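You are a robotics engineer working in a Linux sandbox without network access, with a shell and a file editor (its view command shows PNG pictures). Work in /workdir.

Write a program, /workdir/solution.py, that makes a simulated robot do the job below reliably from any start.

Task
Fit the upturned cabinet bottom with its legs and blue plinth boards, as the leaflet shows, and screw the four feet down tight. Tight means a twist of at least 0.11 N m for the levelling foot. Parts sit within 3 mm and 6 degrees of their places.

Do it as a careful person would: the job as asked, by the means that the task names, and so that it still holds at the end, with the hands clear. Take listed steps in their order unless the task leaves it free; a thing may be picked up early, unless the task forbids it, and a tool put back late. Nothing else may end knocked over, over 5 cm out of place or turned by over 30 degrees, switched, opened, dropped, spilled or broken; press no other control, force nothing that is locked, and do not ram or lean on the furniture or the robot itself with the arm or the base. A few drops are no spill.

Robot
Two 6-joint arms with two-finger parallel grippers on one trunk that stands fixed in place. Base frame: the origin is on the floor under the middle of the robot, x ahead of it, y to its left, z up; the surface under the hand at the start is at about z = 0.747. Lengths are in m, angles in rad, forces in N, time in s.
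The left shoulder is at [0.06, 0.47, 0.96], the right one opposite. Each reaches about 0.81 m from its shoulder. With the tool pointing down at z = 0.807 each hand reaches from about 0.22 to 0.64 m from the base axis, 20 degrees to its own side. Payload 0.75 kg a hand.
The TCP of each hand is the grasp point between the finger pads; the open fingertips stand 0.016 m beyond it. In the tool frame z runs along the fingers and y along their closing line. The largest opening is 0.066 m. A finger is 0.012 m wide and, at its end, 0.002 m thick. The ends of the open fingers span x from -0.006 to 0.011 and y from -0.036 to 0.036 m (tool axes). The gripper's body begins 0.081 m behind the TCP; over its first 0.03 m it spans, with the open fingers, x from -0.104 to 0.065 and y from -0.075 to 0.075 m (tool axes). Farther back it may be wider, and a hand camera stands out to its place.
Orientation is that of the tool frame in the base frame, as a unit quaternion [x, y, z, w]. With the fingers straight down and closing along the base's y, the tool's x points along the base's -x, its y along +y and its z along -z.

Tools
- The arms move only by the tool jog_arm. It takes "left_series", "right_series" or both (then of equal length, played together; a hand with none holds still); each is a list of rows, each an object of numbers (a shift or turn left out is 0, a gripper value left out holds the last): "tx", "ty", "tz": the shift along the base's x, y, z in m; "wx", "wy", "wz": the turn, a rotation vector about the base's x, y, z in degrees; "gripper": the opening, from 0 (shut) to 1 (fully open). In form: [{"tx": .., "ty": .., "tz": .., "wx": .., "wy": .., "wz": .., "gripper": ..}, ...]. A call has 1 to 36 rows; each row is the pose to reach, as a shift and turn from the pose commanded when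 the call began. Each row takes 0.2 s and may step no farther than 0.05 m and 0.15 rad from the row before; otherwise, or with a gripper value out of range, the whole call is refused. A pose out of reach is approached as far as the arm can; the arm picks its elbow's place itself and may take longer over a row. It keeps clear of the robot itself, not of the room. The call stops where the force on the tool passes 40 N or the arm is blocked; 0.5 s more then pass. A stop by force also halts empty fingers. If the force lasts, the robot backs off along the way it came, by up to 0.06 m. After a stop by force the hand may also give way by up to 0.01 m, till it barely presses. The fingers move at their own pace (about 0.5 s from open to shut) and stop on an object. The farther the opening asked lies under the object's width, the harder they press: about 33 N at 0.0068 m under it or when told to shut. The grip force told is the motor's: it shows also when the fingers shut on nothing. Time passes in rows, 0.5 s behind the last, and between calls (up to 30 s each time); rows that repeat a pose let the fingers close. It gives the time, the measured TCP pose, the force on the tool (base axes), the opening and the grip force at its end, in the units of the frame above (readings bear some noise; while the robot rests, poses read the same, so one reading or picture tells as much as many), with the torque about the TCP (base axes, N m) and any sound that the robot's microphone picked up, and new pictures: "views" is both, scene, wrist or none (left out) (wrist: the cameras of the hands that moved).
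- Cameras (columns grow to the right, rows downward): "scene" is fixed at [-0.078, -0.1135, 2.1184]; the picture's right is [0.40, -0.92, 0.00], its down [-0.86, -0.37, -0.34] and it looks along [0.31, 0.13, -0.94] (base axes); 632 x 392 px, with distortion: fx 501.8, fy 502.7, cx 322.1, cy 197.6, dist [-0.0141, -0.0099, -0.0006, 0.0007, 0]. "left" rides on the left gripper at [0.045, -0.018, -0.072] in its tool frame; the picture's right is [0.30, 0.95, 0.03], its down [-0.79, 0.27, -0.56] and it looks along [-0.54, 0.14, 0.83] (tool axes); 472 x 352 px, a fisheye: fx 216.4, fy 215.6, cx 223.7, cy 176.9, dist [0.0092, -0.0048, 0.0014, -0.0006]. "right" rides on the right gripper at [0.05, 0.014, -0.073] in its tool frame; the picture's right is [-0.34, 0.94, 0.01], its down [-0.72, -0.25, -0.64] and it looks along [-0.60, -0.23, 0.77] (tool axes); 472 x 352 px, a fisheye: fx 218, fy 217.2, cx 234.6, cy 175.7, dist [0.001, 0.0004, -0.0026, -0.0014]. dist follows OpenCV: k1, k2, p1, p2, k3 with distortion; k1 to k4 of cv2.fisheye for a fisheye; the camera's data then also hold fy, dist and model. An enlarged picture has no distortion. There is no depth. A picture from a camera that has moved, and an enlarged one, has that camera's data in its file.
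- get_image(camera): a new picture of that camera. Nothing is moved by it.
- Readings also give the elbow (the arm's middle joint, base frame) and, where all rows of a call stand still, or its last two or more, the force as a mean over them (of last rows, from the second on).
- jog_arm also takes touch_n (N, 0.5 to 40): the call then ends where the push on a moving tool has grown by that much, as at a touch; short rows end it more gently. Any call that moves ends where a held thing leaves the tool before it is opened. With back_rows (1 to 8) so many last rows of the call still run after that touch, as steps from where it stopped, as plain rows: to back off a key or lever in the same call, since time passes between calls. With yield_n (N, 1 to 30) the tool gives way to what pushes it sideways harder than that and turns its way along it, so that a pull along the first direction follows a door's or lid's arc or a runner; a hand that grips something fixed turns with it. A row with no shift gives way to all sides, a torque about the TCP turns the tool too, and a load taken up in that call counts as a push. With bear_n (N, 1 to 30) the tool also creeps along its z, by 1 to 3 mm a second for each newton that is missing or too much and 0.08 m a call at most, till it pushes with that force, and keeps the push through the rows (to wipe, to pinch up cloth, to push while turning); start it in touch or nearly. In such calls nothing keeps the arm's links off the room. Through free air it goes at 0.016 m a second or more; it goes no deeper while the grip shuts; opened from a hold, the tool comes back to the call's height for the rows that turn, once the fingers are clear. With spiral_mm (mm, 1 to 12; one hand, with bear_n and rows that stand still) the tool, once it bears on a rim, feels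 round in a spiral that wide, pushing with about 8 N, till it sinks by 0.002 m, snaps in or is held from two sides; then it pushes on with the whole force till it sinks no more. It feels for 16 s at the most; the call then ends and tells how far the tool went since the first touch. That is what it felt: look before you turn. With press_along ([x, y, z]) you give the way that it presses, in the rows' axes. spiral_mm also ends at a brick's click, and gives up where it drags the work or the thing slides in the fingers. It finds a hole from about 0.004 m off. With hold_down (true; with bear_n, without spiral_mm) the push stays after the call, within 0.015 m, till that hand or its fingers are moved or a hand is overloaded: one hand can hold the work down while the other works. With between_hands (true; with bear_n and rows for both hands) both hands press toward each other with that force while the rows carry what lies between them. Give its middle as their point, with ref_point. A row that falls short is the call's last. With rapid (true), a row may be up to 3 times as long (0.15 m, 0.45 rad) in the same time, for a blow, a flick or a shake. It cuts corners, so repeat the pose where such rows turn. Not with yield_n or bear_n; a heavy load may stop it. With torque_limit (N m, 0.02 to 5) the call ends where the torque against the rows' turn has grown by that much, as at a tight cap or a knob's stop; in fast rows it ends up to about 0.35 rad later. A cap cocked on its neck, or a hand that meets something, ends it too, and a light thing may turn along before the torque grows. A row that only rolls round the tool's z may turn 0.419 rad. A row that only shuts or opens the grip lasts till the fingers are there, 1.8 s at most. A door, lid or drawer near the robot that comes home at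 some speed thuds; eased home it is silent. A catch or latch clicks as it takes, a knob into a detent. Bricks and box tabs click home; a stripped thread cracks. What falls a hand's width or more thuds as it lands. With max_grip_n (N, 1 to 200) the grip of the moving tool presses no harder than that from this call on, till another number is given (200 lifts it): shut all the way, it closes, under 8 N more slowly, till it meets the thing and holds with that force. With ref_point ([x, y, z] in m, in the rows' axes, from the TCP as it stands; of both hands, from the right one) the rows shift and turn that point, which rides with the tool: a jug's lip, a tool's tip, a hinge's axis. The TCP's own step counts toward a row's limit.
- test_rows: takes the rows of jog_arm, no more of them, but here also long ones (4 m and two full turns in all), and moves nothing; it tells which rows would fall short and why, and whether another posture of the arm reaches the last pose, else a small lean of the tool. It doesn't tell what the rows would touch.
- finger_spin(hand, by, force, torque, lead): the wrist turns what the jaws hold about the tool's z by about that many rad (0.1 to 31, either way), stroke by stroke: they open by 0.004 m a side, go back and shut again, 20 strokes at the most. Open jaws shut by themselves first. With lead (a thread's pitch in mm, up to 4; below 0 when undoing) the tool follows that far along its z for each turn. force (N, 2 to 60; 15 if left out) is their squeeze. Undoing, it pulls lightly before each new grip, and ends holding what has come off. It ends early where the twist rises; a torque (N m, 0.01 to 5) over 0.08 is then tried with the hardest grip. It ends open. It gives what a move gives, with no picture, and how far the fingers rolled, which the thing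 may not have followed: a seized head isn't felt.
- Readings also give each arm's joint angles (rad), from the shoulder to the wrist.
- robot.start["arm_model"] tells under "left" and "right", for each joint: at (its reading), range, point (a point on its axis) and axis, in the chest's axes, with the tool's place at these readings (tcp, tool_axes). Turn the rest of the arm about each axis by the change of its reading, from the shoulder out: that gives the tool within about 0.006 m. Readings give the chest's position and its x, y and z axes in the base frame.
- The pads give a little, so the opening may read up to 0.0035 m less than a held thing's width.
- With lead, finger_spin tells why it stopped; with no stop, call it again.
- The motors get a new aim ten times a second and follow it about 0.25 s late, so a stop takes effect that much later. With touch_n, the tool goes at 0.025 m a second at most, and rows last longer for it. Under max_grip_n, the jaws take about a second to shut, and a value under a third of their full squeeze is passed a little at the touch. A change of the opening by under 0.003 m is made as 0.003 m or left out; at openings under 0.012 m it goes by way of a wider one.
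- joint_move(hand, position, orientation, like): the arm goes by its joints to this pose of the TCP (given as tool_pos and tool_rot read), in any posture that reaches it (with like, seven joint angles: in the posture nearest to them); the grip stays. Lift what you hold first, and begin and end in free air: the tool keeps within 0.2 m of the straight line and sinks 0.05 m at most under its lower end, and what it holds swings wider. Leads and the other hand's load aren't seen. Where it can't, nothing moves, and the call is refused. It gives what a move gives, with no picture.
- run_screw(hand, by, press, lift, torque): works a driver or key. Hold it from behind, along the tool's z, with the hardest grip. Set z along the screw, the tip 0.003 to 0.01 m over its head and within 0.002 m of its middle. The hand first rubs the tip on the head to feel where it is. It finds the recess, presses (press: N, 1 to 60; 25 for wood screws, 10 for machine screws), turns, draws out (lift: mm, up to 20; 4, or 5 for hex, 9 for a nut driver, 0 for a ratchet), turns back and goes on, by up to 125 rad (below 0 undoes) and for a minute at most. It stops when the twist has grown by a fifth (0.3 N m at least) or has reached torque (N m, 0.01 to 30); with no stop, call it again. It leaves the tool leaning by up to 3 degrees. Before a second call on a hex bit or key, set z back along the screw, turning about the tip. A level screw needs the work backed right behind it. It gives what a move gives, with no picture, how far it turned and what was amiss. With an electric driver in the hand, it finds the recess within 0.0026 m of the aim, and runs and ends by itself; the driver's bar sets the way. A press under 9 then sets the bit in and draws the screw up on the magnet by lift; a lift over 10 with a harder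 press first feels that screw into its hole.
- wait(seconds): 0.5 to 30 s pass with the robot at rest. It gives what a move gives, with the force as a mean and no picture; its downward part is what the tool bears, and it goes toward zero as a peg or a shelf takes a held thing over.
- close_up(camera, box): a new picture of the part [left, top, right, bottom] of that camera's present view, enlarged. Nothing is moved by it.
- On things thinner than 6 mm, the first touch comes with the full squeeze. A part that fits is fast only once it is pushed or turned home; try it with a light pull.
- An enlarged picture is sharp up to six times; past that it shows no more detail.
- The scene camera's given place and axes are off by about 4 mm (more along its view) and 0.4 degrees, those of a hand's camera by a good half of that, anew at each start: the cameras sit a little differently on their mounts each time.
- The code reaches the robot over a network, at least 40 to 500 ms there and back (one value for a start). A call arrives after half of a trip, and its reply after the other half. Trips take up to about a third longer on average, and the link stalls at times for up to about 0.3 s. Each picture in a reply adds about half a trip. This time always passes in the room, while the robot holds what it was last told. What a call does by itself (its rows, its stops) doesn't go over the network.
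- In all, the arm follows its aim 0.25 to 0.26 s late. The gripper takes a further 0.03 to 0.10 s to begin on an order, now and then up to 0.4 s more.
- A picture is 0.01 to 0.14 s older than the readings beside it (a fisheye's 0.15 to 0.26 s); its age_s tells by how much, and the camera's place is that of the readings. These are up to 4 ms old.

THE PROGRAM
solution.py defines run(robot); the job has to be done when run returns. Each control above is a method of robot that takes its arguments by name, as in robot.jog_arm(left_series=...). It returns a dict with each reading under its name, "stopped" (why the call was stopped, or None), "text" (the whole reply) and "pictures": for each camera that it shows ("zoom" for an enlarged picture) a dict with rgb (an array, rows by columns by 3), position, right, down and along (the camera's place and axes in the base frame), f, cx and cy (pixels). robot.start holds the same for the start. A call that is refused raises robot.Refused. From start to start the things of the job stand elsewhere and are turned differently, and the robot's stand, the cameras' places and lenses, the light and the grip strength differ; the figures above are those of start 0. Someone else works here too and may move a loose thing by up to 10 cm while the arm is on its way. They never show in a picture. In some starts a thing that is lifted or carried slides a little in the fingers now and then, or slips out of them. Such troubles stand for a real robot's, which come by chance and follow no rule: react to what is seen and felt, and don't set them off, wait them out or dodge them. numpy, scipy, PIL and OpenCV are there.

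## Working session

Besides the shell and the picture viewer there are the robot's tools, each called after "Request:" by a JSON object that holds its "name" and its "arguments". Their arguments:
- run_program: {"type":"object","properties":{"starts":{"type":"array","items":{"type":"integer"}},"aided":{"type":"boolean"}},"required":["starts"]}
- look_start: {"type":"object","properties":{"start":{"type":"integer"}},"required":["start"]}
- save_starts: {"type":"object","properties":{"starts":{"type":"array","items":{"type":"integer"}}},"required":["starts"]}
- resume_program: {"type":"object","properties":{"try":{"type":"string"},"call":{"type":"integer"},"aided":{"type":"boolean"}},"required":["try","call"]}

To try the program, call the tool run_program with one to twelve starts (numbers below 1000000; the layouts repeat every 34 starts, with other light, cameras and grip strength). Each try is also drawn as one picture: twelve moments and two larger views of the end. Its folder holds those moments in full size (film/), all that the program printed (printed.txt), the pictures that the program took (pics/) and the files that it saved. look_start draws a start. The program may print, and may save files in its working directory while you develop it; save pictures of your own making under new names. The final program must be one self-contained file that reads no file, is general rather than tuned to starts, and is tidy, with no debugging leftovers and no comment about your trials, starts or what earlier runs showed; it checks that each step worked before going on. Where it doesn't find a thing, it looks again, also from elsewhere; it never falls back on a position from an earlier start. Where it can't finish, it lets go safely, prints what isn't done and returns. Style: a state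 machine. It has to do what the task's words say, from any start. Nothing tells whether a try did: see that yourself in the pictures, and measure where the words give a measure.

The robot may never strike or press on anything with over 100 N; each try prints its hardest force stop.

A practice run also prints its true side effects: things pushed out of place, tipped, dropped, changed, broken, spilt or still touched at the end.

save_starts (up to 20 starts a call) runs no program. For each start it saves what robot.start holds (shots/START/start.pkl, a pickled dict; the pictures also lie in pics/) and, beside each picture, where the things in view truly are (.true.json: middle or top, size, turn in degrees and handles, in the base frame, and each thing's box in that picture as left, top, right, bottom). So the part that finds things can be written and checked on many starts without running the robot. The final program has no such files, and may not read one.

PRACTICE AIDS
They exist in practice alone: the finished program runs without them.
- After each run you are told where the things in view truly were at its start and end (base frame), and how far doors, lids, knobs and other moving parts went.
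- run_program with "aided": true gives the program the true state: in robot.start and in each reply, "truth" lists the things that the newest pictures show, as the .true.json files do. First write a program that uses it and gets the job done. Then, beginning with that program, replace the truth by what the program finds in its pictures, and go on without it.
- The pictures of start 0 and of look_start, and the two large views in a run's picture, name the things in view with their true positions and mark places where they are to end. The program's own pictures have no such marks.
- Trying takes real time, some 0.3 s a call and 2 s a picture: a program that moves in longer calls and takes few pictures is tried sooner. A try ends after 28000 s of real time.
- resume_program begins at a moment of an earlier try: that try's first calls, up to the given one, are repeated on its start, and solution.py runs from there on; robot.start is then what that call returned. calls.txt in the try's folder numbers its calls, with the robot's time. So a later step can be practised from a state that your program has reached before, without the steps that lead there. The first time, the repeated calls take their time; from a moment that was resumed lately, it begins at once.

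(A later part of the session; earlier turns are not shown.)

```bash
cd /workdir && cat src/f_plan.py src/g_find.py
```

```text
# ---------------------------------------------------------------- room to move, grasps and regrasps

FULL_TURN = np.arange(0, 360, 4) * DEG
PAD = np.array([3, 0, 7]) * MM


class Terrain:
    """A map of heights that tells how far points are from whatever stands on the table."""

    CELL = 1.5 * MM
    CORNER = np.array([0.05, -0.75])
    RADII = np.array([0, 1, 2, 3, 4, 6, 8, 11]) * CELL

    def __init__(self, solids, ground):
        self.height = np.full((620, 1100), ground, np.float32)
        for T, half, is_round in zip(solids.T, solids.half, solids.is_round):
            extent = abs(T[:2, :3]) @ half
            low, high = self._cells(T[:2, 3] - extent), self._cells(T[:2, 3] + extent) + 1
            window = self.height[low[0]:high[0], low[1]:high[1]]
            xy = (np.stack(np.indices(window.shape), -1) + low) * self.CELL + self.CORNER
            p, up = (xy - T[:2, 3]) @ T[:2, :3], np.where(abs(T[2, :3]) < 1e-6, 1e-6, T[2, :3])
            a, b = (-half - 0.3 * MM - p) / up, (half + 0.3 * MM - p) / up
            top = np.maximum(a, b).min(-1)
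            hit = np.minimum(a, b).max(-1) < top
            if is_round and abs(up[2]) > 0.98:
                hit &= norm(p[..., :2]) < half[0] + MM
            np.maximum(window, np.where(hit, top + T[2, 3], 0), out=window, casting='unsafe')
        sizes = np.rint(2 * self.RADII / self.CELL).astype(int) + 1
        self.grown = np.stack([cv2.dilate(self.height, cv2.getStructuringElement(cv2.MORPH_ELLIPSE, (n, n)))
                               for n in sizes], -1)

    def _cells(self, xy):
        return np.clip(np.rint((xy - self.CORNER) / self.CELL).astype(int), 0, np.array(self.height.shape) - 1)

    def heights(self, points):
        ij = self._cells(points[..., :2])
        return self.grown[ij[..., 0], ij[..., 1]]

    def clearance(self, points):
        above = points[..., 2:].astype(np.float32) - self.heights(points)
        beside = np.sqrt((np.maximum(above, 0) ** 2 + self.RADII.astype(np.float32) ** 2).min(-1))
        return np.where(above[..., 0] < 0, above[..., 0], beside)


def hand_points(width):
    """Points on the fingers and the gripper's body, and the room that each of them needs."""
    points = []
    for z in np.array([16, 10, 3, -5, -14, -24, -35, -47, -60, -75]) * MM:
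        x0, x1, thick = finger_section(max(z, -60 * MM))
        points += [(x, side * (width / 2 + y), z) for x in (x0, (x0 + x1) / 2, x1)
                   for y in (0, thick) for side in (-1, 1)]
    for x0, x1, y, z0, z1 in np.array([(-35, 35, 75, -111, -81), (-104, -35, 35, -150, -81),
                                       (35, 68, 33, -111, -59), (-38, 38, 38, -230, -150)]) * MM:
        xs, ys = (np.linspace(a, b, int((b - a) / 0.017) + 2) for a, b in ((x0, x1), (-y, y)))
        points += [(a, b, z1) for a in xs for b in ys]
        points += [(a, b, z0) for a in (x0, x1) for b in (-y, 0, y)]
    points = np.array(points)
    return points, np.interp(-points[:, 2], [-0.016, 0.03, 0.07], [1.0 * MM, 2.0 * MM, 5 * MM])


def way_in(T):
    """The steepest way down that lies in the plane of the finger pads."""
    return unit(T[2, 1] * T[:3, 1] - Z)


class Grasps:
    """The ways to hold one kind of part: the tool's poses in the part's frame, and their costs."""

    def __init__(self, kind, shape, k):
        d, pad = DIM, np.array([2, 0, 12]) * MM if kind == 'foot' else PAD
        if kind == 'socket':
            width, axes, spots = 2 * d['cup'], (X, Y), [((0, 0, 17.5), 0)]
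        elif kind == 'leg':
            width, axes, spots = 2 * d['leg'], (X, Y), [((0, 0, 54), 0), ((0, 0, 38), 0.5), ((0, 0, 17), 0.8)]
        elif kind == 'foot':
            width, spots = 2 * d['foot_r'], [((0, 0, 6), 0)]
            axes = [rot(i * np.pi / 12 * Z) @ X for i in range(12)]
        else:
            offsets = (0, 15, 30) if kind == 'short' else (0, 20, 40, 75, 105)
            width, axes = 2 * d['board'], (Y,)
            spots = [((s * x, 0, 53), (x / 45) ** 2) for x in offsets for s in ((-1, 1) if x else (1,))]
            spots += [((0, 0, 62), 2)]
        self.width = width * k * MM
        self.opening = min(self.width + 16 * MM, FULL_OPEN)
        poses, costs = [], []
        leans = np.arange(-180, 180, 7.5) if kind in ('socket', 'leg', 'foot') else np.arange(-60, 61, 7.5)
        for (spot, cost), axis, side, lean in itertools.product(spots, axes, (-1, 1), leans):
            R = np.c_[np.cross(side * axis, -Z), side * axis, -Z] @ rot(lean * DEG * Y)
            for shallow in range(1 + (abs(lean) > dict(socket=50, leg=25, foot=115).get(kind, 180))):
                poses.append(pose(R, np.array(spot) * k * MM - R @ (pad + shallow * 4.5 * MM * Z)))
                costs.append(cost + shallow)
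        poses = np.array(poses)
        clear = shape.solids.distance(apply(poses, hand_points(self.width + 3 * MM)[0])).min(1) > 0.5 * MM
        self.poses, self.costs = poses[clear], np.array(costs)[clear]


def pose_costs(arm, tools, terrain, opening, rise=0.05, squeeze=0.0):
    """How awkward it is for an arm to bring its open hand to each of these poses from so far above.

    The squeeze is how much of its margin of room the hand may give up."""
    shape, tools = tools.shape[:-2], tools.reshape(-1, 4, 4)
    costs = np.full(len(tools), np.inf)
    lean = np.arccos(np.clip(-tools[:, 2, 2], -1, 1))
    index = np.flatnonzero((lean < 62 * DEG) & (abs(tools[:, 2, 1]) < 0.8)
                           & (norm(arm.chain.wrist(tools) - arm.chain.shoulder) < arm.chain.reach + 0.03))
    if not len(index):
        return costs.reshape(shape)
    readings = arm.calibration.reading_for(tools[index], rounds=1)
    slack = np.minimum(arm.chain.slack(readings), arm.chain.slack(shift(rise * Z) @ readings) + 2 * MM)
    spin = arm.chain.angles(readings)[:, 5]
    index, spin, slack = index[slack > 0], spin[slack > 0], slack[slack > 0]
    points, needs = hand_points(opening)
    room = np.concatenate([np.zeros(0)] + [(terrain.clearance(apply(tools[index[i:i + 2000]], points)) - needs).min(1)
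                                           for i in range(0, len(index), 2000)])
    wants = np.maximum(1 - np.array([room / (4 * MM), slack / 0.015, slack / 0.04]), 0)
    costs[index] = np.where(room < -squeeze, np.inf,
                            (lean[index] / (30 * DEG)) ** 2 + 0.03 * spin ** 2 + [2, 1.5, 0.9] @ wants ** 2)
    return costs.reshape(shape)


class Move:
    """One arm takes a part with this grasp and puts it at the goal; final tells a place from a stop on the way.

    A grasp with a skew doesn't meet the part's faces squarely, so the part may turn in it."""

    def __init__(self, cost, arm, grasp, opening, goal, final, skew=0.0):
        self.cost, self.arm, self.grasp, self.opening = cost, arm, grasp, opening
        self.goal, self.final, self.skew = goal, final, skew


def cost_table(arms, grasps, poses, terrain, opening, **options):
    """A row of costs for each pose of a part, with a column for each arm and grasp."""
    return np.block([[pose_costs(arm, some[:, None] @ grasps.poses, terrain, opening, **options) + grasps.costs / 2
                      for arm in arms] for some in np.array_split(poses, len(poses) // 30 + 1)])


def onward_costs(ends, between, tolls):
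    """For each stop, arm and grasp: the cost of getting a part to a goal once it is put down so.

    ends and between are the cost tables of the goals and of the stops."""
    remaining = np.full(len(between), np.inf)
    for _ in range(4):
        by_grasp = np.r_[ends, between + remaining[:, None]].min(0)
        remaining = (between + by_grasp).min(1) + tolls
    return between + remaining[:, None]


def sweep(T, axis, angles):
    """The poses that T passes in turning clockwise about the upright line through a point."""
    return nudge(T, np.outer(angles, np.r_[0, 0, 0, -Z]), axis)


def run_lengths(good):
    """For each place round a circle: how many good places follow one another from there on."""
    return np.cumprod([np.roll(good, -i, 0) for i in range(len(good))], 0).sum(0)


def stroke_lengths(arm, tools, terrain, opening):
    """For each pose of a sweep: through how many of the poses the hand can turn on from there."""
    return run_lengths(np.isfinite(pose_costs(arm, tools, terrain, opening, 0.035)) & (arm.slack(tools) > 4 * MM))


def plan_stroke(arms, grasps, T, seat, terrain):
    """The grasp from which a foot that stands in its leg can be turned farthest."""
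    moves, seat = [], pose(rot(heading(T[:3, 0]) * Z), seat[:3, 3])
    for arm, grasp in itertools.product(arms, grasps.poses[(grasps.poses[:, 0, 1] > 0.999) & (grasps.poses[:, 2, 2] < -0.5)]):
        tools = sweep(seat @ grasp, seat[:3, 3], FULL_TURN)
        lengths = stroke_lengths(arm, tools, terrain, grasps.opening)
        cost = (1 + (np.arccos(min(1, -grasp[2, 2])) / (40 * DEG)) ** 2) / lengths.max() if lengths.max() > 5 else np.inf
        moves.append(Move(cost, arm, inv(pose(T[:3, :3], seat[:3, 3])) @ tools[lengths.argmax()],
                          grasps.opening, seat, True))
    return min(moves, key=lambda move: move.cost)


def resting_places(kind, shape, P, k, terrain, tilt):
    """Free places where a part can be put down with this tilt, and the cost of using each."""
    def spread_out(places, turns=12):
        spins = turn(np.outer(np.arange(turns) * 2 * np.pi / turns, Z))
        return (P @ shift(np.array(places) * k * MM)[:, None] @ spins).reshape(-1, 4, 4)
    places = list(itertools.product(range(-360, 361, 16), (-116, -60, -20, 0, 20, 60, 110, 145, 176), (0, MAT_Z)))
    grounds = spread_out(places + TRAY_LANDS * (kind == 'foot' and tilt > 0))
    R, points = rot(tilt * DEG * X), thin(shape.points, 120)
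    turned = shape.points @ R.T
    low = turned[:, 2].min()
    sole = thin(shape.points[turned[:, 2] < low + 2.5 * MM], 16)
    poses = grounds @ pose(R, -R @ sole.mean(0) * [1, 1, 0] - low * Z)
    ground, body = grounds[:, 2, 3:], apply(poses, points)
    free = (terrain.heights(body)[..., 4] < np.maximum(body[..., 2] - 4 * MM, ground + MM)).all(1)
    borne = (terrain.heights(apply(poses, 1.3 * sole - 0.3 * sole.mean(0)))[..., 0] > ground - MM).all(1)
    poses = poses[free & borne]
    costs = np.full(len(poses), 4.0 if tilt else 3.0 + 3 * (kind in NESTS))
    if kind in NESTS and not tilt:
        nests = spread_out(NESTS[kind], 2 if kind == 'socket' else 8)
        nests = nests[(terrain.heights(apply(nests, points))[..., 4] < nests[:, 2, 3:] + 3 * MM).all(1)]
        poses, costs = np.r_[poses, nests], np.r_[costs, np.full(len(nests), 3.0)]
    order = np.argsort(norm(poses[:, :2, 3] - [0.33, 0]) + np.random.default_rng(0).uniform(0, 0.25, len(poses)) + 0.05 * costs)
    return poses[order[:160]], costs[order[:160]]


# ---------------------------------------------------------------- finding the panel and the parts

def find_panel(view, shape, level):
    """The panel's pose: a pale rectangle with its holes, sought in the picture as seen from above."""
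    pitch, k = 3 * MM, shape.solids.half[0, 0] / DIM['panel_x']
    x, y = np.meshgrid(np.arange(0.05, 0.9, pitch), np.arange(-0.5, 0.7, pitch), indexing='ij')
    ground = np.stack([x, y, np.full_like(x, level)], -1)
    uv = view.project(ground)
    valid = (view.usable(uv) & (view.sample(view.hidden_by(view.fingers).astype(np.float32), uv) == 0)).astype(np.float32)
    top = view.sample(view.tone, uv)
    pale = np.log(np.maximum(1.5 * top.min(-1) - 0.5 * top.max(-1), 0) + 30)
    cells = np.stack(np.meshgrid(*[np.arange(-62, 63) * pitch / k] * 2, indexing='ij'), -1)

    def mean(image, region):
        region = region.astype(np.float32) / region.sum()
        share = cv2.filter2D(valid, -1, region, borderType=cv2.BORDER_CONSTANT)
        return cv2.filter2D(image * valid, -1, region, borderType=cv2.BORDER_CONSTANT) / np.maximum(share, 0.01), share

    yaws = np.arange(0, 180, 3) * DEG
    scores = []
    for yaw in yaws:
        outside = (abs(cells @ rot(yaw * Z)[:2, :2]) - [DIM['panel_x'], DIM['panel_y']]).max(-1)
        inner, shown = mean(pale, outside < -16)
        scatter = np.sqrt(np.maximum(mean(pale ** 2, outside < -16)[0] - inner ** 2, 0))
        border, share = mean(pale, (outside > 4) & (outside < 24))
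        scores.append(np.where(np.minimum(share, shown) > 0.55, (inner - border) / (scatter + 0.1), -1))
    best, which = np.max(scores, 0), np.argmax(scores, 0)
    peaks = np.argwhere(best == cv2.dilate(best, np.ones((15, 15))))
    peaks = peaks[np.argsort(-best[tuple(peaks.T)])[:3]]
    spread = covariance([10 * MM, 10 * MM, 15 * MM], [0.05, 0.05, 0.04])
    fits = [search(shape, pose(rot(yaws[which[i, j]] * Z), ground[i, j]), [view], spread, tries=20000)
            for i, j in peaks if best[i, j] >= best.max() / 2]
    return max(fits, key=lambda fit: fit.score * min(1, fit.count / 200), default=Fit(pose()))


def find_leaflet(kit, views):
    """The leaflet that leans behind the kit board, found by its side edges, with a margin round it."""
    def fit(half):
        sheet = block((-half, -1, 0), (half, 0, 290), ANY, 6)
        sheet.edges = sheet.edges[(sheet.edges[:, 1] > -0.5) & (sheet.edges[:, 5] > 0.5)]
        return search(sheet.scaled(MM), guess, views, spread, tries=8000, keep=4), half + 4
    guess = kit.P @ pose(rot(38.5 * DEG * X), np.array([0, -160, TABLE_Z]) * kit.k * MM)
    spread = covariance([50 * MM, MM, 0.5 * MM], [0.004, 0.002, 0.003], kit.P[:3, :3])
    best, half = max(map(fit, (200, 207, 214)), key=lambda pair: pair[0].score)
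    return Solids.box((-half, -4, 0), (half, 0, 380)).scaled(MM).moved(best.T)


def find_grinder(kit, views):
    """The grinder that lies beside the kit board, found by its disc, and the unseen clutter beyond it."""
    guess = kit.P @ shift((0.5, -0.12, 0.08))
    spread = covariance([40 * MM, 40 * MM, 12 * MM], [0.06, 0.06, 0.001])
    fit = search((circle(50, 0, 60) + patch([9], 0, Z, ANY)).scaled(MM), guess, views, spread, tries=30000)
    body = Solids.box((-56, -56, -110), (56, 56, 8), True) + Solids.box((-45, -300, -110), (45, 0, -15))
    beyond = Solids.box((115, -300, -110), (300, 30, 200))
    return (body + beyond).scaled(MM).moved(pose(guess[:3, :3], fit.T[:3, 3])) if fit.score > 0.3 else Solids()


def bore_shows(kit, T, views, others):
    """Above zero where the views show a bore in the top of a leg with this pose, below where they show none."""
    rings = [outline(share * DIM['bore_r'], 12)[0] + DIM['leg_z'] * Z for share in (0.3, 0.6, 1.3)]
    points, verdict = apply(T, np.vstack(rings) * kit.k * MM), 0.0
    for view in views:
        sight, uv = view.eye - points.mean(0), view.project(points)
        clear = view.usable(uv) & ~(others + view.fingers).hide(view.eye, points)
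        if unit(sight) @ T[:3, 2] > 0.3 and clear.mean() > 0.9:
            tones = view.sample(view.tone, uv).mean(1) + 10
            contrast = np.quantile(abs(np.log(tones[:24] / np.median(tones[24:]))), 0.8)
            verdict += np.clip(contrast - 0.17, -0.1, 0.1) * (sight @ T[:3, 2]) / norm(sight) ** 3
    return verdict


# Brightness, blueness and greenness of each material, as logarithms against the kit board:
# on an upright face, on one that looks up, and their spread.
PAINTS = np.array([[(-0.95, 0.07, -0.050), (-0.45, 0.12, -0.070), (0.36, 0.10, 0.040)],
                   [(-0.20, 0.15, -0.060), (0.25, 0.21, -0.080), (0.25, 0.08, 0.035)],
                   [(-0.58, 0.43, -0.040), (-0.10, 0.52, -0.040), (0.28, 0.15, 0.045)],
                   [(-0.22, -0.16, -0.030), (0.55, -0.07, -0.060), (0.28, 0.10, 0.035)]])
WAYS = all_ways(200)


class Template:
    """What a part shows toward each direction: points on its edges, on its faces and just beside it."""

    def __init__(self, shape):
        self.middle = shape.middle
        self.materials = np.intersect1d(shape.faces[:, 6], range(4)).astype(int)
        solids, rng = shape.solids, np.random.default_rng(0)
        cloud = rng.uniform(shape.points.min(0), shape.points.max(0), (400, 3))
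        self.core = cloud[solids.distance(cloud) < 0][:14]
        grown = Solids(solids.T, solids.half + 2.5 * MM, solids.is_round)
        edges, faces, beside = [], [], []
        for way in WAYS:
            eye = self.middle + 0.4 * way
            shown = shape.edges[seen_edges(shape, pose(), eye), :6]
            runs = unit(np.cross(shown[:, 3:], way))
            edges.append(self.draw(shown, ((runs @ runs.T) ** 12).sum(1) ** -0.8, 96))
            shown = shape.faces[seen_faces(shape, pose(), eye)]
            faces.append(self.draw(shown, abs(shown[:, 3:6] @ way), 64))
            ring = (edges[-1][:, :3] + 6 * MM * unit(np.cross(rng.normal(size=(3, 96, 3)), way))).reshape(-1, 3)
            beside.append(thin(ring[~grown.hide(eye, 2 * ring - eye)], 24, True))
        self.edges, self.faces, self.beside = np.array(edges), np.array(faces), np.array(beside)

    @staticmethod
    def draw(rows, weights, count):
        return rows[np.searchsorted(np.cumsum(weights) / weights.sum(), (np.arange(count) + 0.5) / count)]


class Scout:
    """Seeks parts in views whose cameras are known, by their edges and colours."""

    CELL = 6 * MM
    WORTH = dict(long=2.2, short=1.2, leg=1.0, socket=0.9, foot=1.0)

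    def __init__(self, kit, views, spot=None, radius=0.0):
        self.kit, self.views, self.close = kit, views, spot is not None
        self.low, self.high = np.array([-0.56, -0.26, -0.03]), np.array([0.56, 0.3, 0.11])
        if self.close:
            self.low[:2], self.high[:2] = at(inv(kit.P), spot)[:2] + [[-radius], [radius]]
        self.rng = np.random.default_rng(len(views))
        self.free, self.paints = [], []
        for view in views:
            free = ~(view.blind | view.hidden_by(view.fingers))
            self.free.append(np.pad(free, 1))
            self.paints.append(np.pad(self.paint_maps(view, free), ((1, 1), (1, 1), (0, 2), (0, 0))))

    def paint_maps(self, view, free):
        """For each material, upright and looking up: the log odds that a pixel shows it."""
        uv = np.stack(np.indices(free.shape)[::-1], -1)
        x, y, _ = np.moveaxis(apply(inv(self.kit.P), view.on_level(uv, self.kit.point(0, 0, MAT_Z)[2])), -1, 0) / MM
        tone = np.log(view.tone + 5) @ np.array([[1 / 3, -1, -0.5], [1 / 3, 0, 1], [1 / 3, 1, -0.5]], np.float32)
        area = free & (abs(x) < 480) & (abs(y - 25) < 220)
        mat = tone[area & (abs(x) < 350) & (abs(y - 25) < 150) & ((abs(x) > 145) | (abs(y) > 100))]
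        maps = np.zeros(free.shape + (4, 2), np.float32)
        if len(mat) > 500:
            tone = tone - np.median(mat[mat[:, 2] > np.median(mat[:, 2])], 0) + [0, 0, 0.015]
            for material, up in np.ndindex(4, 2):
                like = np.exp(-0.5 * norm((tone - PAINTS[material, up]) / PAINTS[material, 2]) ** 2)
                maps[..., material, up] = np.log(0.1 + like / (like[area].mean() + 0.1 * like + 1e-3))
        return maps

    def explain(self, solids):
        """Takes the pixels that these solids cover out of the search."""
        for view, free in zip(self.views, self.free):
            free[1:-1, 1:-1] &= ~view.hidden_by(solids)

    def evidence(self, kind, poses, tolerance=1):
        """How well the views bear out a part at each pose; tolerance is in pixels."""
        template = self.kit.template(kind)
        total, seen = np.zeros((2, len(poses)))
        for view, free, paint in zip(self.views, self.free, self.paints):
            uv = view.project(at(poses, template.middle))
            index = np.flatnonzero((abs(uv - view.size / 2) < view.size / 2 + 20).all(1))
            T = poses[index]
            sight = at(inv(T), view.eye) - template.middle
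            way, weight = (sight @ WAYS.T).argmax(1), np.minimum(0.4 / norm(sight), 1) ** 2
            edges, faces, beside = (rows[way, ::tolerance] for rows in (template.edges, template.faces, template.beside))
            votes, cells = edge_votes(view, edges, T, tolerance)
            lines = ((votes - 0.36 - 0.05 * tolerance) * free[cells]).mean(1)
            seen[index] += weight * free[cells].mean(1)
            cells = view.cells(view.project(apply(T, faces[..., :3])))
            up = (faces[..., 3:6] * T[:, None, 2, :3]).sum(2) > 0.45
            colours = (paint[cells + (faces[..., 6].astype(int), up.astype(int))] * free[cells]).mean(1)
            cells = view.cells(view.project(apply(T, beside)))
            spill = (paint[cells][:, :, template.materials].max((2, 3), initial=0) * free[cells]).mean(1)
            total[index] += weight * np.maximum(5 * lines + 0.6 * colours - 0.8 * spill, -0.6)
        sunk = self.kit.depth_in_ground(apply(poses, self.kit.shapes[kind].corners)).max(1)
        return (2 * total / np.sqrt(seen + 0.5) - 0.6 * (poses[:, 2, 2] < 0.9999)
                - np.maximum(sunk - 3 * MM * tolerance, 0) / (5 * MM) - self.kit.mistrust(kind, poses))

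    def seeds(self, kind, tilted, count):
        """Random poses of a part at rest, where the pictures show its colours."""
        kit, template, rng = self.kit, self.kit.template(kind), self.rng
        grid = np.stack(np.meshgrid(*map(np.arange, self.low, self.high, [self.CELL] * 3), indexing='ij'), -1)
        points = apply(kit.P, grid.reshape(-1, 3))
        votes = -9.0 * kit.obstacles.hide(kit.point(0, 0, 400), points)
        for view, free, paint in zip(self.views, self.free, self.paints):
            odds = cv2.GaussianBlur(paint[:, :, template.materials].max((2, 3), initial=-1.5) * free, (0, 0), 2)
            votes += odds[view.cells(view.project(points))]
        votes = np.clip(votes, -3, 2.5).reshape(grid.shape[:3])
        weights = np.exp(np.minimum(votes[:, :, 2:12].max(2), 2.5)).ravel()
        n = 12 * count
        centres = grid[:, :, 0].reshape(-1, 3)[rng.choice(len(weights), n, p=weights / weights.sum())]
        tilts = rng.uniform(-np.pi, np.pi, (n, 1)) * np.eye(3)[rng.integers(1 + (kind == 'socket'), size=n)]
        tilts[::2] = np.outer(rng.choice(LYING[kind], n // 2) * DEG, X)
        R = rot(rng.uniform(-np.pi, np.pi, (n, 1)) * Z) @ rot(tilted * tilts)
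        centres[:, 2] = rng.uniform(TABLE_Z, 0, n) * MM - (R[:, 2] @ (kit.shapes[kind].corners - template.middle).T).min(1)
        poses = pose(R, centres - R @ template.middle)
        cells = np.clip(np.rint((apply(poses, template.core) - self.low) / self.CELL).astype(int), 0, np.array(votes.shape) - 1)
        scores = votes[tuple(cells.T)].mean(0)
        _, place = np.unique(np.rint(centres[:, :2] / 0.015) @ [1000, 1], return_inverse=True)
        order = np.lexsort((-scores, place))
        rank = np.arange(n) - np.searchsorted(place[order], place[order])
        return kit.P @ poses[order[np.argsort(rank / (0.002 * count) - scores[order])[:count]]]

    def distinct(self, kind, poses, scores, count, each):
        """The best poses, of which only so many may lie at one place."""
        order = np.argsort(-scores)[:10 * count + 3000]
        centres = at(poses[order], self.kit.shapes[kind].middle)
        chosen = []
        while len(order) and len(chosen) < count:
            near = norm(centres - centres[0]) < 0.02
            chosen += list(order[near][:each])
            order, centres = order[~near], centres[~near]
        return poses[chosen]

    def climb(self, kind, poses, rounds):
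        """Improves poses by random steps; those that stand upright stay so."""
        shape = self.kit.shapes[kind]
        swing = min(0.3, 0.012 / norm(shape.corners - shape.middle).max())
        scatter = np.array([1.5 * MM / swing, 5 * MM, 4 * MM, 0.3, swing, swing])
        for tolerance, size, count, each in rounds:
            poses = self.distinct(kind, poses, self.evidence(kind, poses, tolerance), count, each)
            steps = self.rng.normal(size=(24, len(poses), 6)) * scatter * size * (self.rng.random((24, len(poses), 6)) < 0.6)
            steps[:2] = 0
            steps[1, :, 5] = np.pi / 2
            steps[:, poses[:, 2, 2] > 0.9999, 3:5] = 0
            poses = (poses @ nudge(pose(), steps.reshape(-1, 6), shape.middle).reshape(24, -1, 4, 4)).reshape(-1, 4, 4)
        return self.distinct(kind, poses, self.evidence(kind, poses), 12, 1)

    def candidates(self, kind, tilted):
        in_slots = [shift(height * MM * Z) @ self.kit.homes(slot)[0] for slot in self.kit.slots
                    if slot.kind == kind and not slot.done for height in np.arange(0, slot.depth, 3)]
        return self.climb(kind, np.r_[self.seeds(kind, tilted, 30000 if tilted else 15000), in_slots],
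                          ((3, 1, 200, 10), (2, 0.6, 100, 6), (2, 0.5, 60, 4), (1, 0.3, 40, 3), (1, 0.2, 24, 2)))

    def polish(self, kind, T):
        """The best pose of a part that lies about here, upright or not."""
        middle = self.kit.shapes[kind].middle
        steps = self.rng.normal(size=(3000, 6)) * [5 * MM, 5 * MM, 8 * MM, 0.5, 0.5, 0.5]
        steps[1500:, 3:] = np.outer(self.rng.uniform(-np.pi, np.pi, 1500), T[:3, 0])
        rounds = ((2, 0.8, 20, 20), (1, 0.5, 12, 12)) + ((1, 0.3, 6, 6), (1, 0.15, 4, 4)) * 2
        best = np.array([self.climb(kind, poses, rounds)[0] for poses in (T[None], nudge(T, steps, at(T, middle)))])
        return best[self.evidence(kind, best).argmax()]

    def find(self, wanted):
        """Up to the wanted number of parts of each kind: the clear ones first, then those that lie askew."""
        wanted, found = dict(wanted), []
        for tilts, least in (((0,), 3.5), ((0, 1), 1.0 if self.close else 2.2)):
            pool = {kind: np.concatenate([self.candidates(kind, t) for t in tilts]) for kind in wanted if wanted[kind]}
            while any(wanted.values()):
                scores = {kind: self.evidence(kind, pool[kind]) for kind in wanted if wanted[kind]}
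                scores = {kind: s for kind, s in scores.items() if s.max() > least}
                if not scores:
                    break
                kind = max(scores, key=lambda kind: self.WORTH[kind] * scores[kind].max())
                T = self.polish(kind, pool[kind][scores[kind].argmax()])
                if kind in ('short', 'leg') and T[2, 2] < 0:
                    T = T @ self.kit.shapes[kind].flip
                found.append(Part(kind, T, self.evidence(kind, T[None])[0], self.close))
                self.explain(self.kit.shapes[kind].solids.moved(T))
                wanted[kind] -= 1
        return found
```

```bash
cd /workdir && cat src/h_kit.py; sed -n 1,330p src/i_job.py
```

```text
# ---------------------------------------------------------------- what is known of the work

class Part:
    """A loose part: its pose, the evidence on which it was found, and whether that was from near by."""

    def __init__(self, kind, T, evidence, inspected):
        self.kind, self.T, self.evidence, self.inspected = kind, T, evidence, inspected


class Slot:
    """Where a part belongs: its pose on the panel, how many turns of it fit, how deep it goes in,
    and the points of the part that enter first."""

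    def __init__(self, name, kind, place, yaw, turns, depth, *leads):
        self.name, self.kind, self.turns = name, kind, turns
        self.place, self.yaw, self.depth, self.leads = np.array(place, float), yaw, depth, np.array(leads, float)
        self.rise = 85 if kind in ('long', 'short') else depth + 25
        self.done = False
        self.moves = self.tries = self.jams = self.twists = self.turned = 0


def list_slots():
    """The leaflet's steps in their order, each with its far row first."""
    d = DIM
    sides, rows = ((1, 'left'), (-1, 'right')), ((-1, 'far'), (1, 'near'))
    corners = [(f'{row} {side}', i * d['leg_x'], j * d['leg_y']) for j, row in rows for i, side in sides]
    leg_top = d['floor_z'] + d['leg_z']
    collars = [(i * d['leg_x'], d['collar_y'], d['collar_low']) for i, _ in sides]
    tongues = [(i * d['short_x'], 0, 0) for i, _ in sides]
    return ([Slot(n + ' socket', 'socket', (x, y, 0), 0, 2, d['dowel_z'], -d['dowel_z'] * Z) for n, x, y in corners]
            + [Slot(n + ' leg', 'leg', (x, y, d['floor_z']), 0, 4, d['cup_z'] - d['floor_z'], 0 * Z) for n, x, y in corners]
            + [Slot(n + ' long board', 'long', (0, j * (d['leg_y'] + d['collar_y']), 0), np.pi * (j > 0), 1,
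                    leg_top - d['collar_low'], *collars) for j, n in rows]
            + [Slot(n + ' short board', 'short', (i * d['groove_x'], 0, 0), np.pi / 2, 2, d['board_z'], *tongues)
               for i, n in sides]
            + [Slot(n + ' foot', 'foot', (x, y, leg_top), 0, 24, d['stem_z'], -d['stem_z'] * Z) for n, x, y in corners])


class Kit:
    """The panel's pose P, the kit's scale k, the slots and the loose parts.

    Letdowns note where a part was not found or could not be taken, and with which pose of the hand.
    Bumps are places where a part that was to be put down met something."""

    def __init__(self):
        self.models = build_shapes(DIM)
        self.slots, self.obstacles = list_slots(), Solids()
        self.loose, self.letdowns, self.bumps = [], [], []
        self.settle(pose(), 0.96)

    def settle(self, P, k):
        self.P, self.k = P, k
        self.shapes = {kind: shape.scaled(k * MM) for kind, shape in self.models.items()}
        self.fittings = kit_fittings().scaled(k * MM).moved(P)
        self._templates, self._grasps = {}, {}

    def template(self, kind):
        if kind not in self._templates:
            self._templates[kind] = Template(self.shapes[kind])
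        return self._templates[kind]

    def grasps(self, kind):
        if kind not in self._grasps:
            self._grasps[kind] = Grasps(kind, self.shapes[kind], self.k)
        return self._grasps[kind]

    def point(self, x, y, z=0):
        return at(self.P, np.array([x, y, z]) * self.k * MM)

    def middle(self, part):
        return at(part.T, self.shapes[part.kind].middle)

    def homes(self, slot):
        """The poses in which a part is right in this slot."""
        yaws = slot.yaw + np.arange(slot.turns) * 2 * np.pi / slot.turns
        return self.P @ pose(rot(np.outer(yaws, Z)), slot.place * self.k * MM)

    def misfit(self, slot, T):
        """The step from the nearest right pose in a slot to this one."""
        homes = self.homes(slot)
        steps = gap(homes, T, at(homes, self.shapes[slot.kind].middle))
        return steps[norm(steps[:, 3:]).argmin()]

    def started(self, slot, part):
        """Whether a loose part stands in this slot, all the way or not."""
        step = self.misfit(slot, part.T)
        sway, mouth = np.array([13, slot.depth + 4] if slot.turned else [7, slot.depth - 2]) * self.k * MM
        return part.kind == slot.kind and norm(step[:2]) < sway and step[2] < mouth and norm(step[3:]) < 14 * DEG

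    def slot_of(self, part):
        return next((slot for slot in self.slots if not slot.done and self.started(slot, part)), None)

    def on_panel(self, part):
        return (abs(at(inv(self.P), self.middle(part))[:2]) < self.shapes['panel'].solids.half[0, :2]).all()

    def mate(self, point):
        """The slot of the fitted part that is nearest to a point, if one is near."""
        near = [(self.shapes[s.kind].solids.moved(self.homes(s)[0]).distance(point), s) for s in self.slots if s.done]
        return min(near + [(0.02, None)], key=lambda pair: pair[0])[1]

    def work(self, but=None, edged=('socket', 'leg', 'long', 'short')):
        """The panel with all that is fitted, as one shape that has the edges of these kinds only."""
        work = self.shapes['panel']
        for slot in self.slots:
            if slot.done and slot is not but:
                shape = self.shapes[slot.kind].moved(inv(self.P) @ self.homes(slot)[0])
                work += shape if slot.kind in edged else Shape(shape.solids)
        return work

    def loose_solids(self, but=None):
        return sum((self.shapes[p.kind].solids.moved(p.T) for p in self.loose if p is not but), Solids())

    def solids(self, but=None):
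        return self.fittings + self.obstacles + self.work().solids.moved(self.P) + self.loose_solids(but)

    def terrain(self, but=None):
        return Terrain(self.solids(but), self.point(0, 0, TABLE_Z)[2])

    def depth_in_ground(self, points):
        x, y, z = np.moveaxis(apply(inv(self.P), points), -1, 0) / (self.k * MM)
        return (np.where((abs(x) < 375) & (abs(y - 25) < 160), MAT_Z, TABLE_Z) - z) * MM

    def missing(self):
        """How many parts of each kind are needed but not found."""
        counts = {kind: 0 for kind in Scout.WORTH}
        for slot in self.slots:
            counts[slot.kind] += not slot.done
        for part in self.loose:
            counts[part.kind] -= 1
        return counts

    def mistrust(self, kind, poses):
        """What speaks against a part at these poses: letdowns there, or the table's edge, which looks like one."""
        middles = at(poses, self.shapes[kind].middle)
        return (2.0 * (apply(inv(self.P), middles)[:, 1] > 0.183)
                + sum(norm(middles - spot) < 0.02 for which, spot, _ in self.letdowns if which == kind))

    def shunning(self, tools):
        """Added costs for poses of the hand that are like one that has failed."""
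        steps = [gap(tool, tools) for _, _, tool in self.letdowns]
        return sum(3.0 * ((norm(s[:, :3]) < 0.015) & (norm(s[:, 3:]) < 0.4)) for s in steps) + np.zeros(len(tools))


# ---------------------------------------------------------------- the job

# Arm, point looked at (mm on the panel), distance, and turn of the view against the panel.
STATIONS = (('left', 60, 110, 0.28, -45), ('left', 240, 80, 0.38, 10), ('left', 340, 30, 0.36, -85),
            ('right', -20, 60, 0.32, 0), ('right', -220, 60, 0.36, 0), ('right', -320, -10, 0.34, 80))
# Where a missing part is sought in turn (mm on the panel); None stands for the whole kit.
LOOKOUTS = (None, (-120, -130), (120, -130), None, (-340, -110), (400, -60), (-340, 90), (400, 110))
SAFE_HEIGHT = 0.115
HOVER = 0.04
GOOD_FIT = 0.55
TOLERANCE = 3 * MM
THREAD_PITCH = 3 * MM
TWIST = 0.17
TIME_LIMIT = 6000

# The pushes in newtons with which a part is tried in its place, and then sent home.
PUSHES = dict(socket=(8, 22, 30), leg=(8, 22, 30), long=(5, 9, 15, 24), short=(3.5, 4.5, 8, 14), foot=(4,))


class Job:
    """The state machine: each state is a method that returns the next one."""

    def __init__(self, robot):
        self.arms = {side: Arm(robot, side) for side in ('left', 'right')}
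        self.arms['left'].other, self.arms['right'].other = self.arms['right'], self.arms['left']
        self.kit = Kit()
        self.arm = self.arms['left']
        self.level = 0.9
        self.sightings = []
        self.surveys = self.hunts = self.reviews = self.faults = 0
        self.slot = self.part = self.move = self.spot = None
        self.rng = np.random.default_rng(1)

    # ---- moving

    def use(self, arm):
        """Makes this arm the working one, and parks the other over its own side."""
        other = self.arm = arm.other
        park = pose(rot(0.5 * np.sign(other.chain.shoulder[1]) * Z) @ DOWN,
                    other.chain.shoulder * [1, 1.2, 1] + [0.2, 0, 0.16])
        if norm(gap(other.T, park)[:3]) > 0.05:
            self.travel(park)
        self.arm = arm

    def travel(self, T, width=None):
        """Goes to a pose over all that stands on the table; tells whether it got there."""
        arm, riders = self.arm, hand_points(FULL_OPEN)[0]
        if arm.held is not None:
            riders = np.r_[riders, apply(inv(arm.T) @ arm.carried, self.shape.corners)]
        return not arm.swing(T, riders, self.level, width)['stopped']

    def withdraw(self, distance=HOVER):
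        return not self.arm.line(shift(-distance * way_in(self.arm.T)) @ self.arm.T, 0.008)['stopped']

    def hover(self, goal, height, tries=3):
        """Holds the carried part over a goal."""
        self.arm.poise(self.arm.tool_for(shift(height * Z) @ goal), point=self.tip, within=1.1 * MM, tries=tries)

    def press(self, goal, force, step, stop=-4 * MM):
        """Pushes the carried part down to so far over a goal; tells how high it ends."""
        self.arm.push(self.arm.tool_for(shift(stop * Z) @ goal), self.tip, force, step)
        return self.offset(goal)[2]

    def ease_in(self, goal, end, room):
        """Dips one end of a short board into its groove, eases that long board outward, and lets the other end down."""
        arm, dips = self.arm, {e: turn(e * 4.5 * DEG * Y) for e in (end, -end)}
        end = max(dips, key=lambda e: min(self.slack_over(goal @ dips[e]), 0))
        dip, outward = dips[end], shift(end * room * X)
        self.hover(goal @ inv(outward) @ dip, self.depth + 9 * MM, tries=4)
        self.press(goal @ inv(outward) @ dip, PUSHES['short'][0], 3.5 * MM, self.depth)
        for _ in range(2):
            arm.line(arm.tool_for(shift(self.depth * Z) @ goal @ outward @ dip), 0.002)
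        arm.line(arm.tool_for(shift((self.depth - 4.5 * MM) * Z) @ goal @ outward), 0.0015, free=False)

    def slack_over(self, goal):
        return self.arm.slack(self.arm.tool_for(shift((self.depth + 9 * MM) * Z) @ goal))

    def within_reach(self, goal):
        """Whether the hand has the reach and the room to take the part to a goal, as it now holds it."""
        arm = self.arm
        room = self.kit.terrain(self.part).clearance(apply(arm.tool_for(goal), hand_points(arm.width)[0])).min()
        return room > -MM and self.slack_over(goal) > -4 * MM

    def offset(self, goal):
        return gap(goal, self.arm.carried, at(goal, self.leads.mean(0)))

    def lead_offsets(self):
        return apply(self.arm.carried, self.leads) - apply(self.move.goal, self.leads)

    @property
    def leads(self):
        return self.slot.leads * self.kit.k * MM

    @property
    def depth(self):
        return self.slot.depth * self.kit.k * MM

    @property
    def tip(self):
        """The carried part's leading point in the tool's frame."""
        return at(inv(self.arm.T) @ self.arm.carried, self.leads.mean(0))

    @property
    def shape(self):
        return self.kit.shapes[self.part.kind]

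    @property
    def grasps(self):
        return self.kit.grasps(self.part.kind)

    @property
    def holding(self):
        return -5 * MM < self.arm.width - self.grasps.width < (15 if self.move.skew else 2.5) * MM

    # ---- seeing

    def sight_panel(self, view, fit):
        """Keeps a view of the panel for the calibration, if the fit is a good one."""
        if fit.score < 0.7 or fit.count < 120:
            return False
        T = fit.T if fit.T[1, 0] > 0 else fit.T @ turn(np.pi * Z)
        self.sightings.append((view, inv(T) @ view.T, self.kit.k, fit.noise()))
        self.calibrate(T if len(self.sightings) == 1 else self.kit.P)
        return True

    def calibrate(self, guess):
        """Finds the panel's pose and the kit's scale that suit all sightings best, and both arms' errors."""
        def surprises(x):
            P, found, last = pose(rot(x[3] * Z), x[:3]), [[(x[4] - 0.96) / 0.04]], {}
            for arm in self.arms.values():
                arm.calibration.reset()
            for view, camera, k, noise in self.sightings:
                calibration, q = view.arm.calibration, view.arm.chain.angles(view.reading)
                calibration.moved(q - last.get(view.arm, q))
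                last[view.arm] = q
                measured = P @ pose(camera[:3, :3], camera[:3, 3] * x[4] / k)
                found.append(calibration.update(view.reading, measured, noise, P[:3, 3]))
                view.T = calibration.camera(view.reading)
            return np.concatenate(found)
        x = np.r_[guess[:3, 3], heading(guess[:3, 0]), self.kit.k]
        for _ in range(2):
            now = surprises(x)
            slope = np.array([surprises(x + step) - now for step in 1e-4 * np.eye(5)]).T / 1e-4
            x = x - np.linalg.lstsq(slope, now, rcond=None)[0]
        surprises(x)
        self.kit.settle(pose(rot(x[3] * Z), x[:3]), x[4])
        self.level = x[2] + SAFE_HEIGHT

    def fix(self, views, others, work=None):
        """Corrects the working arm's calibration by where its camera sees the work."""
        arm, P, work = self.arm, self.kit.P, work or self.kit.work()
        pivot = at(P, work.middle)
        doubt = 2 * arm.calibration.doubt(arm.reading, pivot) + covariance(0.5 * MM, 0.002)
        fit = search(work, P, views, doubt, others, tries=3000, keep=3)
        if fit.score < 0.58:
            fit = better(fit, search(work, P, views, 5 * doubt, others, tries=8000, keep=3))
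        if fit.score < 0.5 and fit.count > 150:
            wide = search(work, P, views, doubt + SLIDE, others, tries=30000)
            if wide.score > max(fit.score + 0.12, 0.55):
                fit = wide
                for each in self.arms.values():
                    each.calibration.loosen()
        if fit.score < 0.45 or fit.count < 80:
            return False
        arm.calibration.update(arm.reading, P @ inv(fit.T) @ arm.camera, fit.noise(), pivot)
        for view in views:
            view.T = arm.camera
        return True

    def fit_part(self, T, views, spread, others=Solids(), tries=6000):
        """The fit of the present part round a pose. A foot is round, so its turn is kept as it was."""
        if self.part.kind != 'foot':
            return search(self.shape, T, views, spread, others, tries)
        fit = search(self.shape, T, views, spread + covariance(0, [0, 0, 0.2], T[:3, :3]), others, tries)
        fit.T = fit.T @ turn((T[:3, 2] @ gap(fit.T, T)[3:]) * Z)
        return fit

    def locate(self, views, spread):
        """The fit of the present part where it lies.

        A socket looks much the same after a quarter turn, and only the bore tells a leg's ends apart."""
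        kit, part = self.kit, self.part
        others = kit.solids(part).near(part.T[:3, 3], 0.15)
        fit = self.fit_part(part.T, views, spread, others)
        if fit.score < 0.65:
            fit = better(fit, self.fit_part(part.T, views, spread + covariance(2 * MM, 0.13), others, 20000))
        if part.kind == 'socket':
            fit = better(fit, self.fit_part(fit.T @ turn(np.pi / 2 * Z), views, spread, others))
        if part.kind == 'leg':
            fit.T = max(fit.T, fit.T @ self.shape.flip, key=lambda T: bore_shows(kit, T, views, others))
        return fit

    def check_hand(self):
        """Sees how the part sits in the hand, and the hand over the work; gives the wide and the close view."""
        arm = self.arm
        whole = arm.look()
        close = arm.zoom(np.r_[apply(self.move.goal, self.shape.corners), apply(arm.carried, self.shape.corners)], 40)
        views, pad = [close, whole][:len(self.leads)], at(arm.T, PAD)
        spread = covariance([3.5 * MM, 0.8 * MM, 4 * MM], [0.016, 0.13, 0.016], arm.T[:3, :3],
                            at(arm.carried, self.shape.middle) - pad)
        fit = self.fit_part(arm.carried, views, spread)
        for swing in (0, -18, 18, -36, 36):
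            if fit.score < GOOD_FIT + 0.07 * (swing == 0 or len(views) > 1):
                swung = nudge(arm.carried, np.r_[0, 0, 0, swing * DEG * arm.T[:3, 1]], pad)
                wider = spread + (2 if swing else 7) * covariance([4 * MM, MM, 5 * MM], 0.02, arm.T[:3, :3])
                fit = better(fit, self.fit_part(swung, views, wider, tries=20000))
        if fit.score > 0.45:
            arm.held = inv(arm.camera) @ fit.T
        self.fix([whole, close], self.shape.solids.moved(arm.carried) + self.kit.loose_solids(self.part))
        return [whole, close]

    def sight_opening(self, views):
        """The goal, moved as far as the parts that it goes into sit off their places, and how far these close in."""
        kit, goal = self.kit, self.move.goal
        points = apply(shift(self.depth * Z) @ goal, self.leads)
        shifts = np.zeros_like(points)
        for i, mate in enumerate(map(kit.mate, points)):
            if mate:
                home, shape = kit.homes(mate)[0], kit.shapes[mate.kind]
                others = kit.work(mate).solids.moved(kit.P) + self.shape.solids.moved(self.arm.carried)
                if mate.kind == 'long':
                    play = covariance([MM, 1.2 * MM, 0.3 * MM], [0.012, 0.004, 0.012], kit.P[:3, :3])
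                    fit = search(shape, home, views, play, others)
                else:
                    sway = 2.5 if self.slot.kind == 'foot' else 1.0
                    play = covariance([0.7 * MM * sway, 0.7 * MM * sway, 0.2 * MM], [0.005 * sway ** 2] * 2 + [0.01])
                    fit = refine(shape, home, views[1:], play, others, (4 * sway, 3 * sway, 2 * sway, 2, 1.5))
                shifts[i] = (at(fit.T @ inv(home), points[i]) - points[i]) * [1, 1, 0] * (fit.score > 0.5)
        arms = points - points.mean(0)
        yaw = np.cross(arms, shifts).sum(0) / ((arms ** 2).sum() + 1e-9)
        return nudge(goal, np.r_[shifts.mean(0), yaw], points.mean(0)), -(shifts * unit(arms)).sum()

    def peek(self):
        """Sights the opening from aside, since a foot in the hand hides its leg."""
        self.hover(shift(-0.03 * unit(self.arm.T[:3, 0] * [1, 1, 0])) @ self.move.goal, self.depth + 0.016, tries=1)
        return self.sight_opening(self.check_hand())[0]

    def look_into(self, leg):
        """A view of one end of a leg that lies."""
        arm, axis = self.arm, unit(leg.T[:3, 2] * [1, 1, 0])
        ends = (-1, 1) if abs(leg.T[2, 2]) < 0.2 else (np.sign(leg.T[2, 2]),)
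        poses = np.array([arm.vantage(self.kit.middle(leg) + end * 0.15 * axis + 0.04 * ahead, 0.19, heading(ahead))
                          for end in ends for ahead in (np.cross(Z, axis), np.cross(axis, Z))])
        costs = pose_costs(arm, poses, self.kit.terrain(), FULL_OPEN, 0)
        if np.isfinite(costs.min()):
            self.travel(poses[costs.argmin()], FULL_OPEN)
        return arm.zoom(apply(leg.T, self.shape.corners), 45)

    def feel_rim(self, opening):
        """The height at which a foot's stem stands on its leg, beside the bore."""
        beside = shift(8 * MM * self.kit.P[:3, 0]) @ opening
        self.hover(beside, self.depth + 4.5 * MM, tries=2)
        height = self.press(beside, PUSHES['foot'][0], 3.5 * MM, self.depth - 5 * MM)
        self.arm.relax()
        return height

    def scan(self, views, spot=None, radius=0.0):
        """Adds the missing parts that these views show."""
        kit = self.kit
        scout = Scout(kit, views, spot, radius)
        fitted = [kit.shapes[s.kind].solids.moved(kit.homes(s)[0]) for s in kit.slots if s.done]
        scout.explain(sum(fitted, kit.loose_solids()))
        kit.loose += scout.find(kit.missing())

    def let_down(self):
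        self.kit.letdowns.append((self.part.kind, self.kit.middle(self.part), self.part.T @ self.move.grasp))

    def lose(self, spot):
        """Gives up what was known of the present part, and looks for it round a spot."""
        self.kit.loose.remove(self.part)
        self.arm.held, self.spot = None, spot
        return self.inspect

    # ---- planning

    def slot_costs(self, costs):
        """A foot's place counts only where the hand can go on to turn it."""
        if self.slot.kind != 'foot':
            return costs
        lengths = run_lengths(np.isfinite(costs))
        return costs + np.where(lengths > 2, 6 / np.maximum(lengths, 1), np.inf)

    def stops(self, part, terrain, lying):
        kit = self.kit
        tilts = (0,) + LYING[part.kind] * (lying and part.kind in ('socket', 'leg', 'foot'))
        places = [resting_places(part.kind, kit.shapes[part.kind], kit.P, kit.k, terrain, tilt) for tilt in tilts]
        stops, tolls = map(np.concatenate, zip(*places))
        if part.kind in ('leg', 'foot'):
            roll = heading(part.T[2]) - np.pi / 2
            stops = stops @ turn((wrap(roll, np.pi / (12 if part.kind == 'foot' else 2)) - roll) * Z)
        return stops, tolls + sum(8 * (norm(stops[:, :3, 3] - spot) < 0.04) for spot in kit.bumps)

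    def first_move(self, part, terrain, poses, onward, goals, margin, skew, squeeze):
        """The cheapest move to one of these poses, of which the first so many are goals."""
        kit, arms, grasps = self.kit, list(self.arms.values()), self.kit.grasps(part.kind)
        opening, squared = min(grasps.width + margin, FULL_OPEN), nudge(part.T, np.r_[0, 0, 0, skew * Z], kit.middle(part))
        costs = onward + cost_table(arms, grasps, squared[None], terrain, opening, squeeze=squeeze)
        costs += np.tile(kit.shunning(squared @ grasps.poses), 2)
        costs += max(0, 4 - part.evidence) - (part is self.part) + 2 * (opening < grasps.opening)
        if skew:
            costs += 2 + abs(skew) * (3 + 15 * angle_between(poses[:, 2:3, :3], part.T[2, :3]))
            costs[:goals] = np.inf
        i, arm, j = np.unravel_index(costs.argmin(), (len(poses), len(arms), len(grasps.poses)))
        twist = inv(part.T) @ squared
        return Move(costs.min(), arms[arm], twist @ grasps.poses[j], opening, poses[i] @ inv(twist), i < goals, skew)

    def plan(self, part, effort):
        """The first move of the cheapest way to the slot: at effort 0 straight there, at 1 also by way of
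        places where the part stands, at 2 also by those where it lies, and with cramped or skew grasps."""
        kit, arms = self.kit, list(self.arms.values())
        grasps, terrain, goals = kit.grasps(part.kind), kit.terrain(part), kit.homes(self.slot)
        if kit.started(self.slot, part):
            goals = goals[[norm(gap(goals, part.T)[:, 3:]).argmin()]]
            if part.kind == 'foot':
                return plan_stroke(arms, grasps, part.T, goals[0], terrain)
        poses = goals
        ends = cost_table(arms, grasps, goals, terrain, grasps.width + 9 * MM, rise=self.slot.rise * MM)
        onward = 1.5 * self.slot_costs(ends)
        if effort:
            stops, tolls = self.stops(part, terrain, effort > 1)
            between = cost_table(arms, grasps, stops, terrain, grasps.opening)
            poses, onward = np.r_[goals, stops], np.r_[onward, onward_costs(onward, between, tolls)]
        manners = [(16, 0)] + [(9, 0), (20, -15), (20, 15), (24, -30), (24, 30), (24, 45)] * (effort > 1)
        squeeze = 2.5 * MM * (effort > 1)
        return min((self.first_move(part, terrain, poses, onward, len(goals), margin * MM, skew * DEG, squeeze)
                    for margin, skew in manners), key=lambda move: move.cost)

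    # ---- states
```

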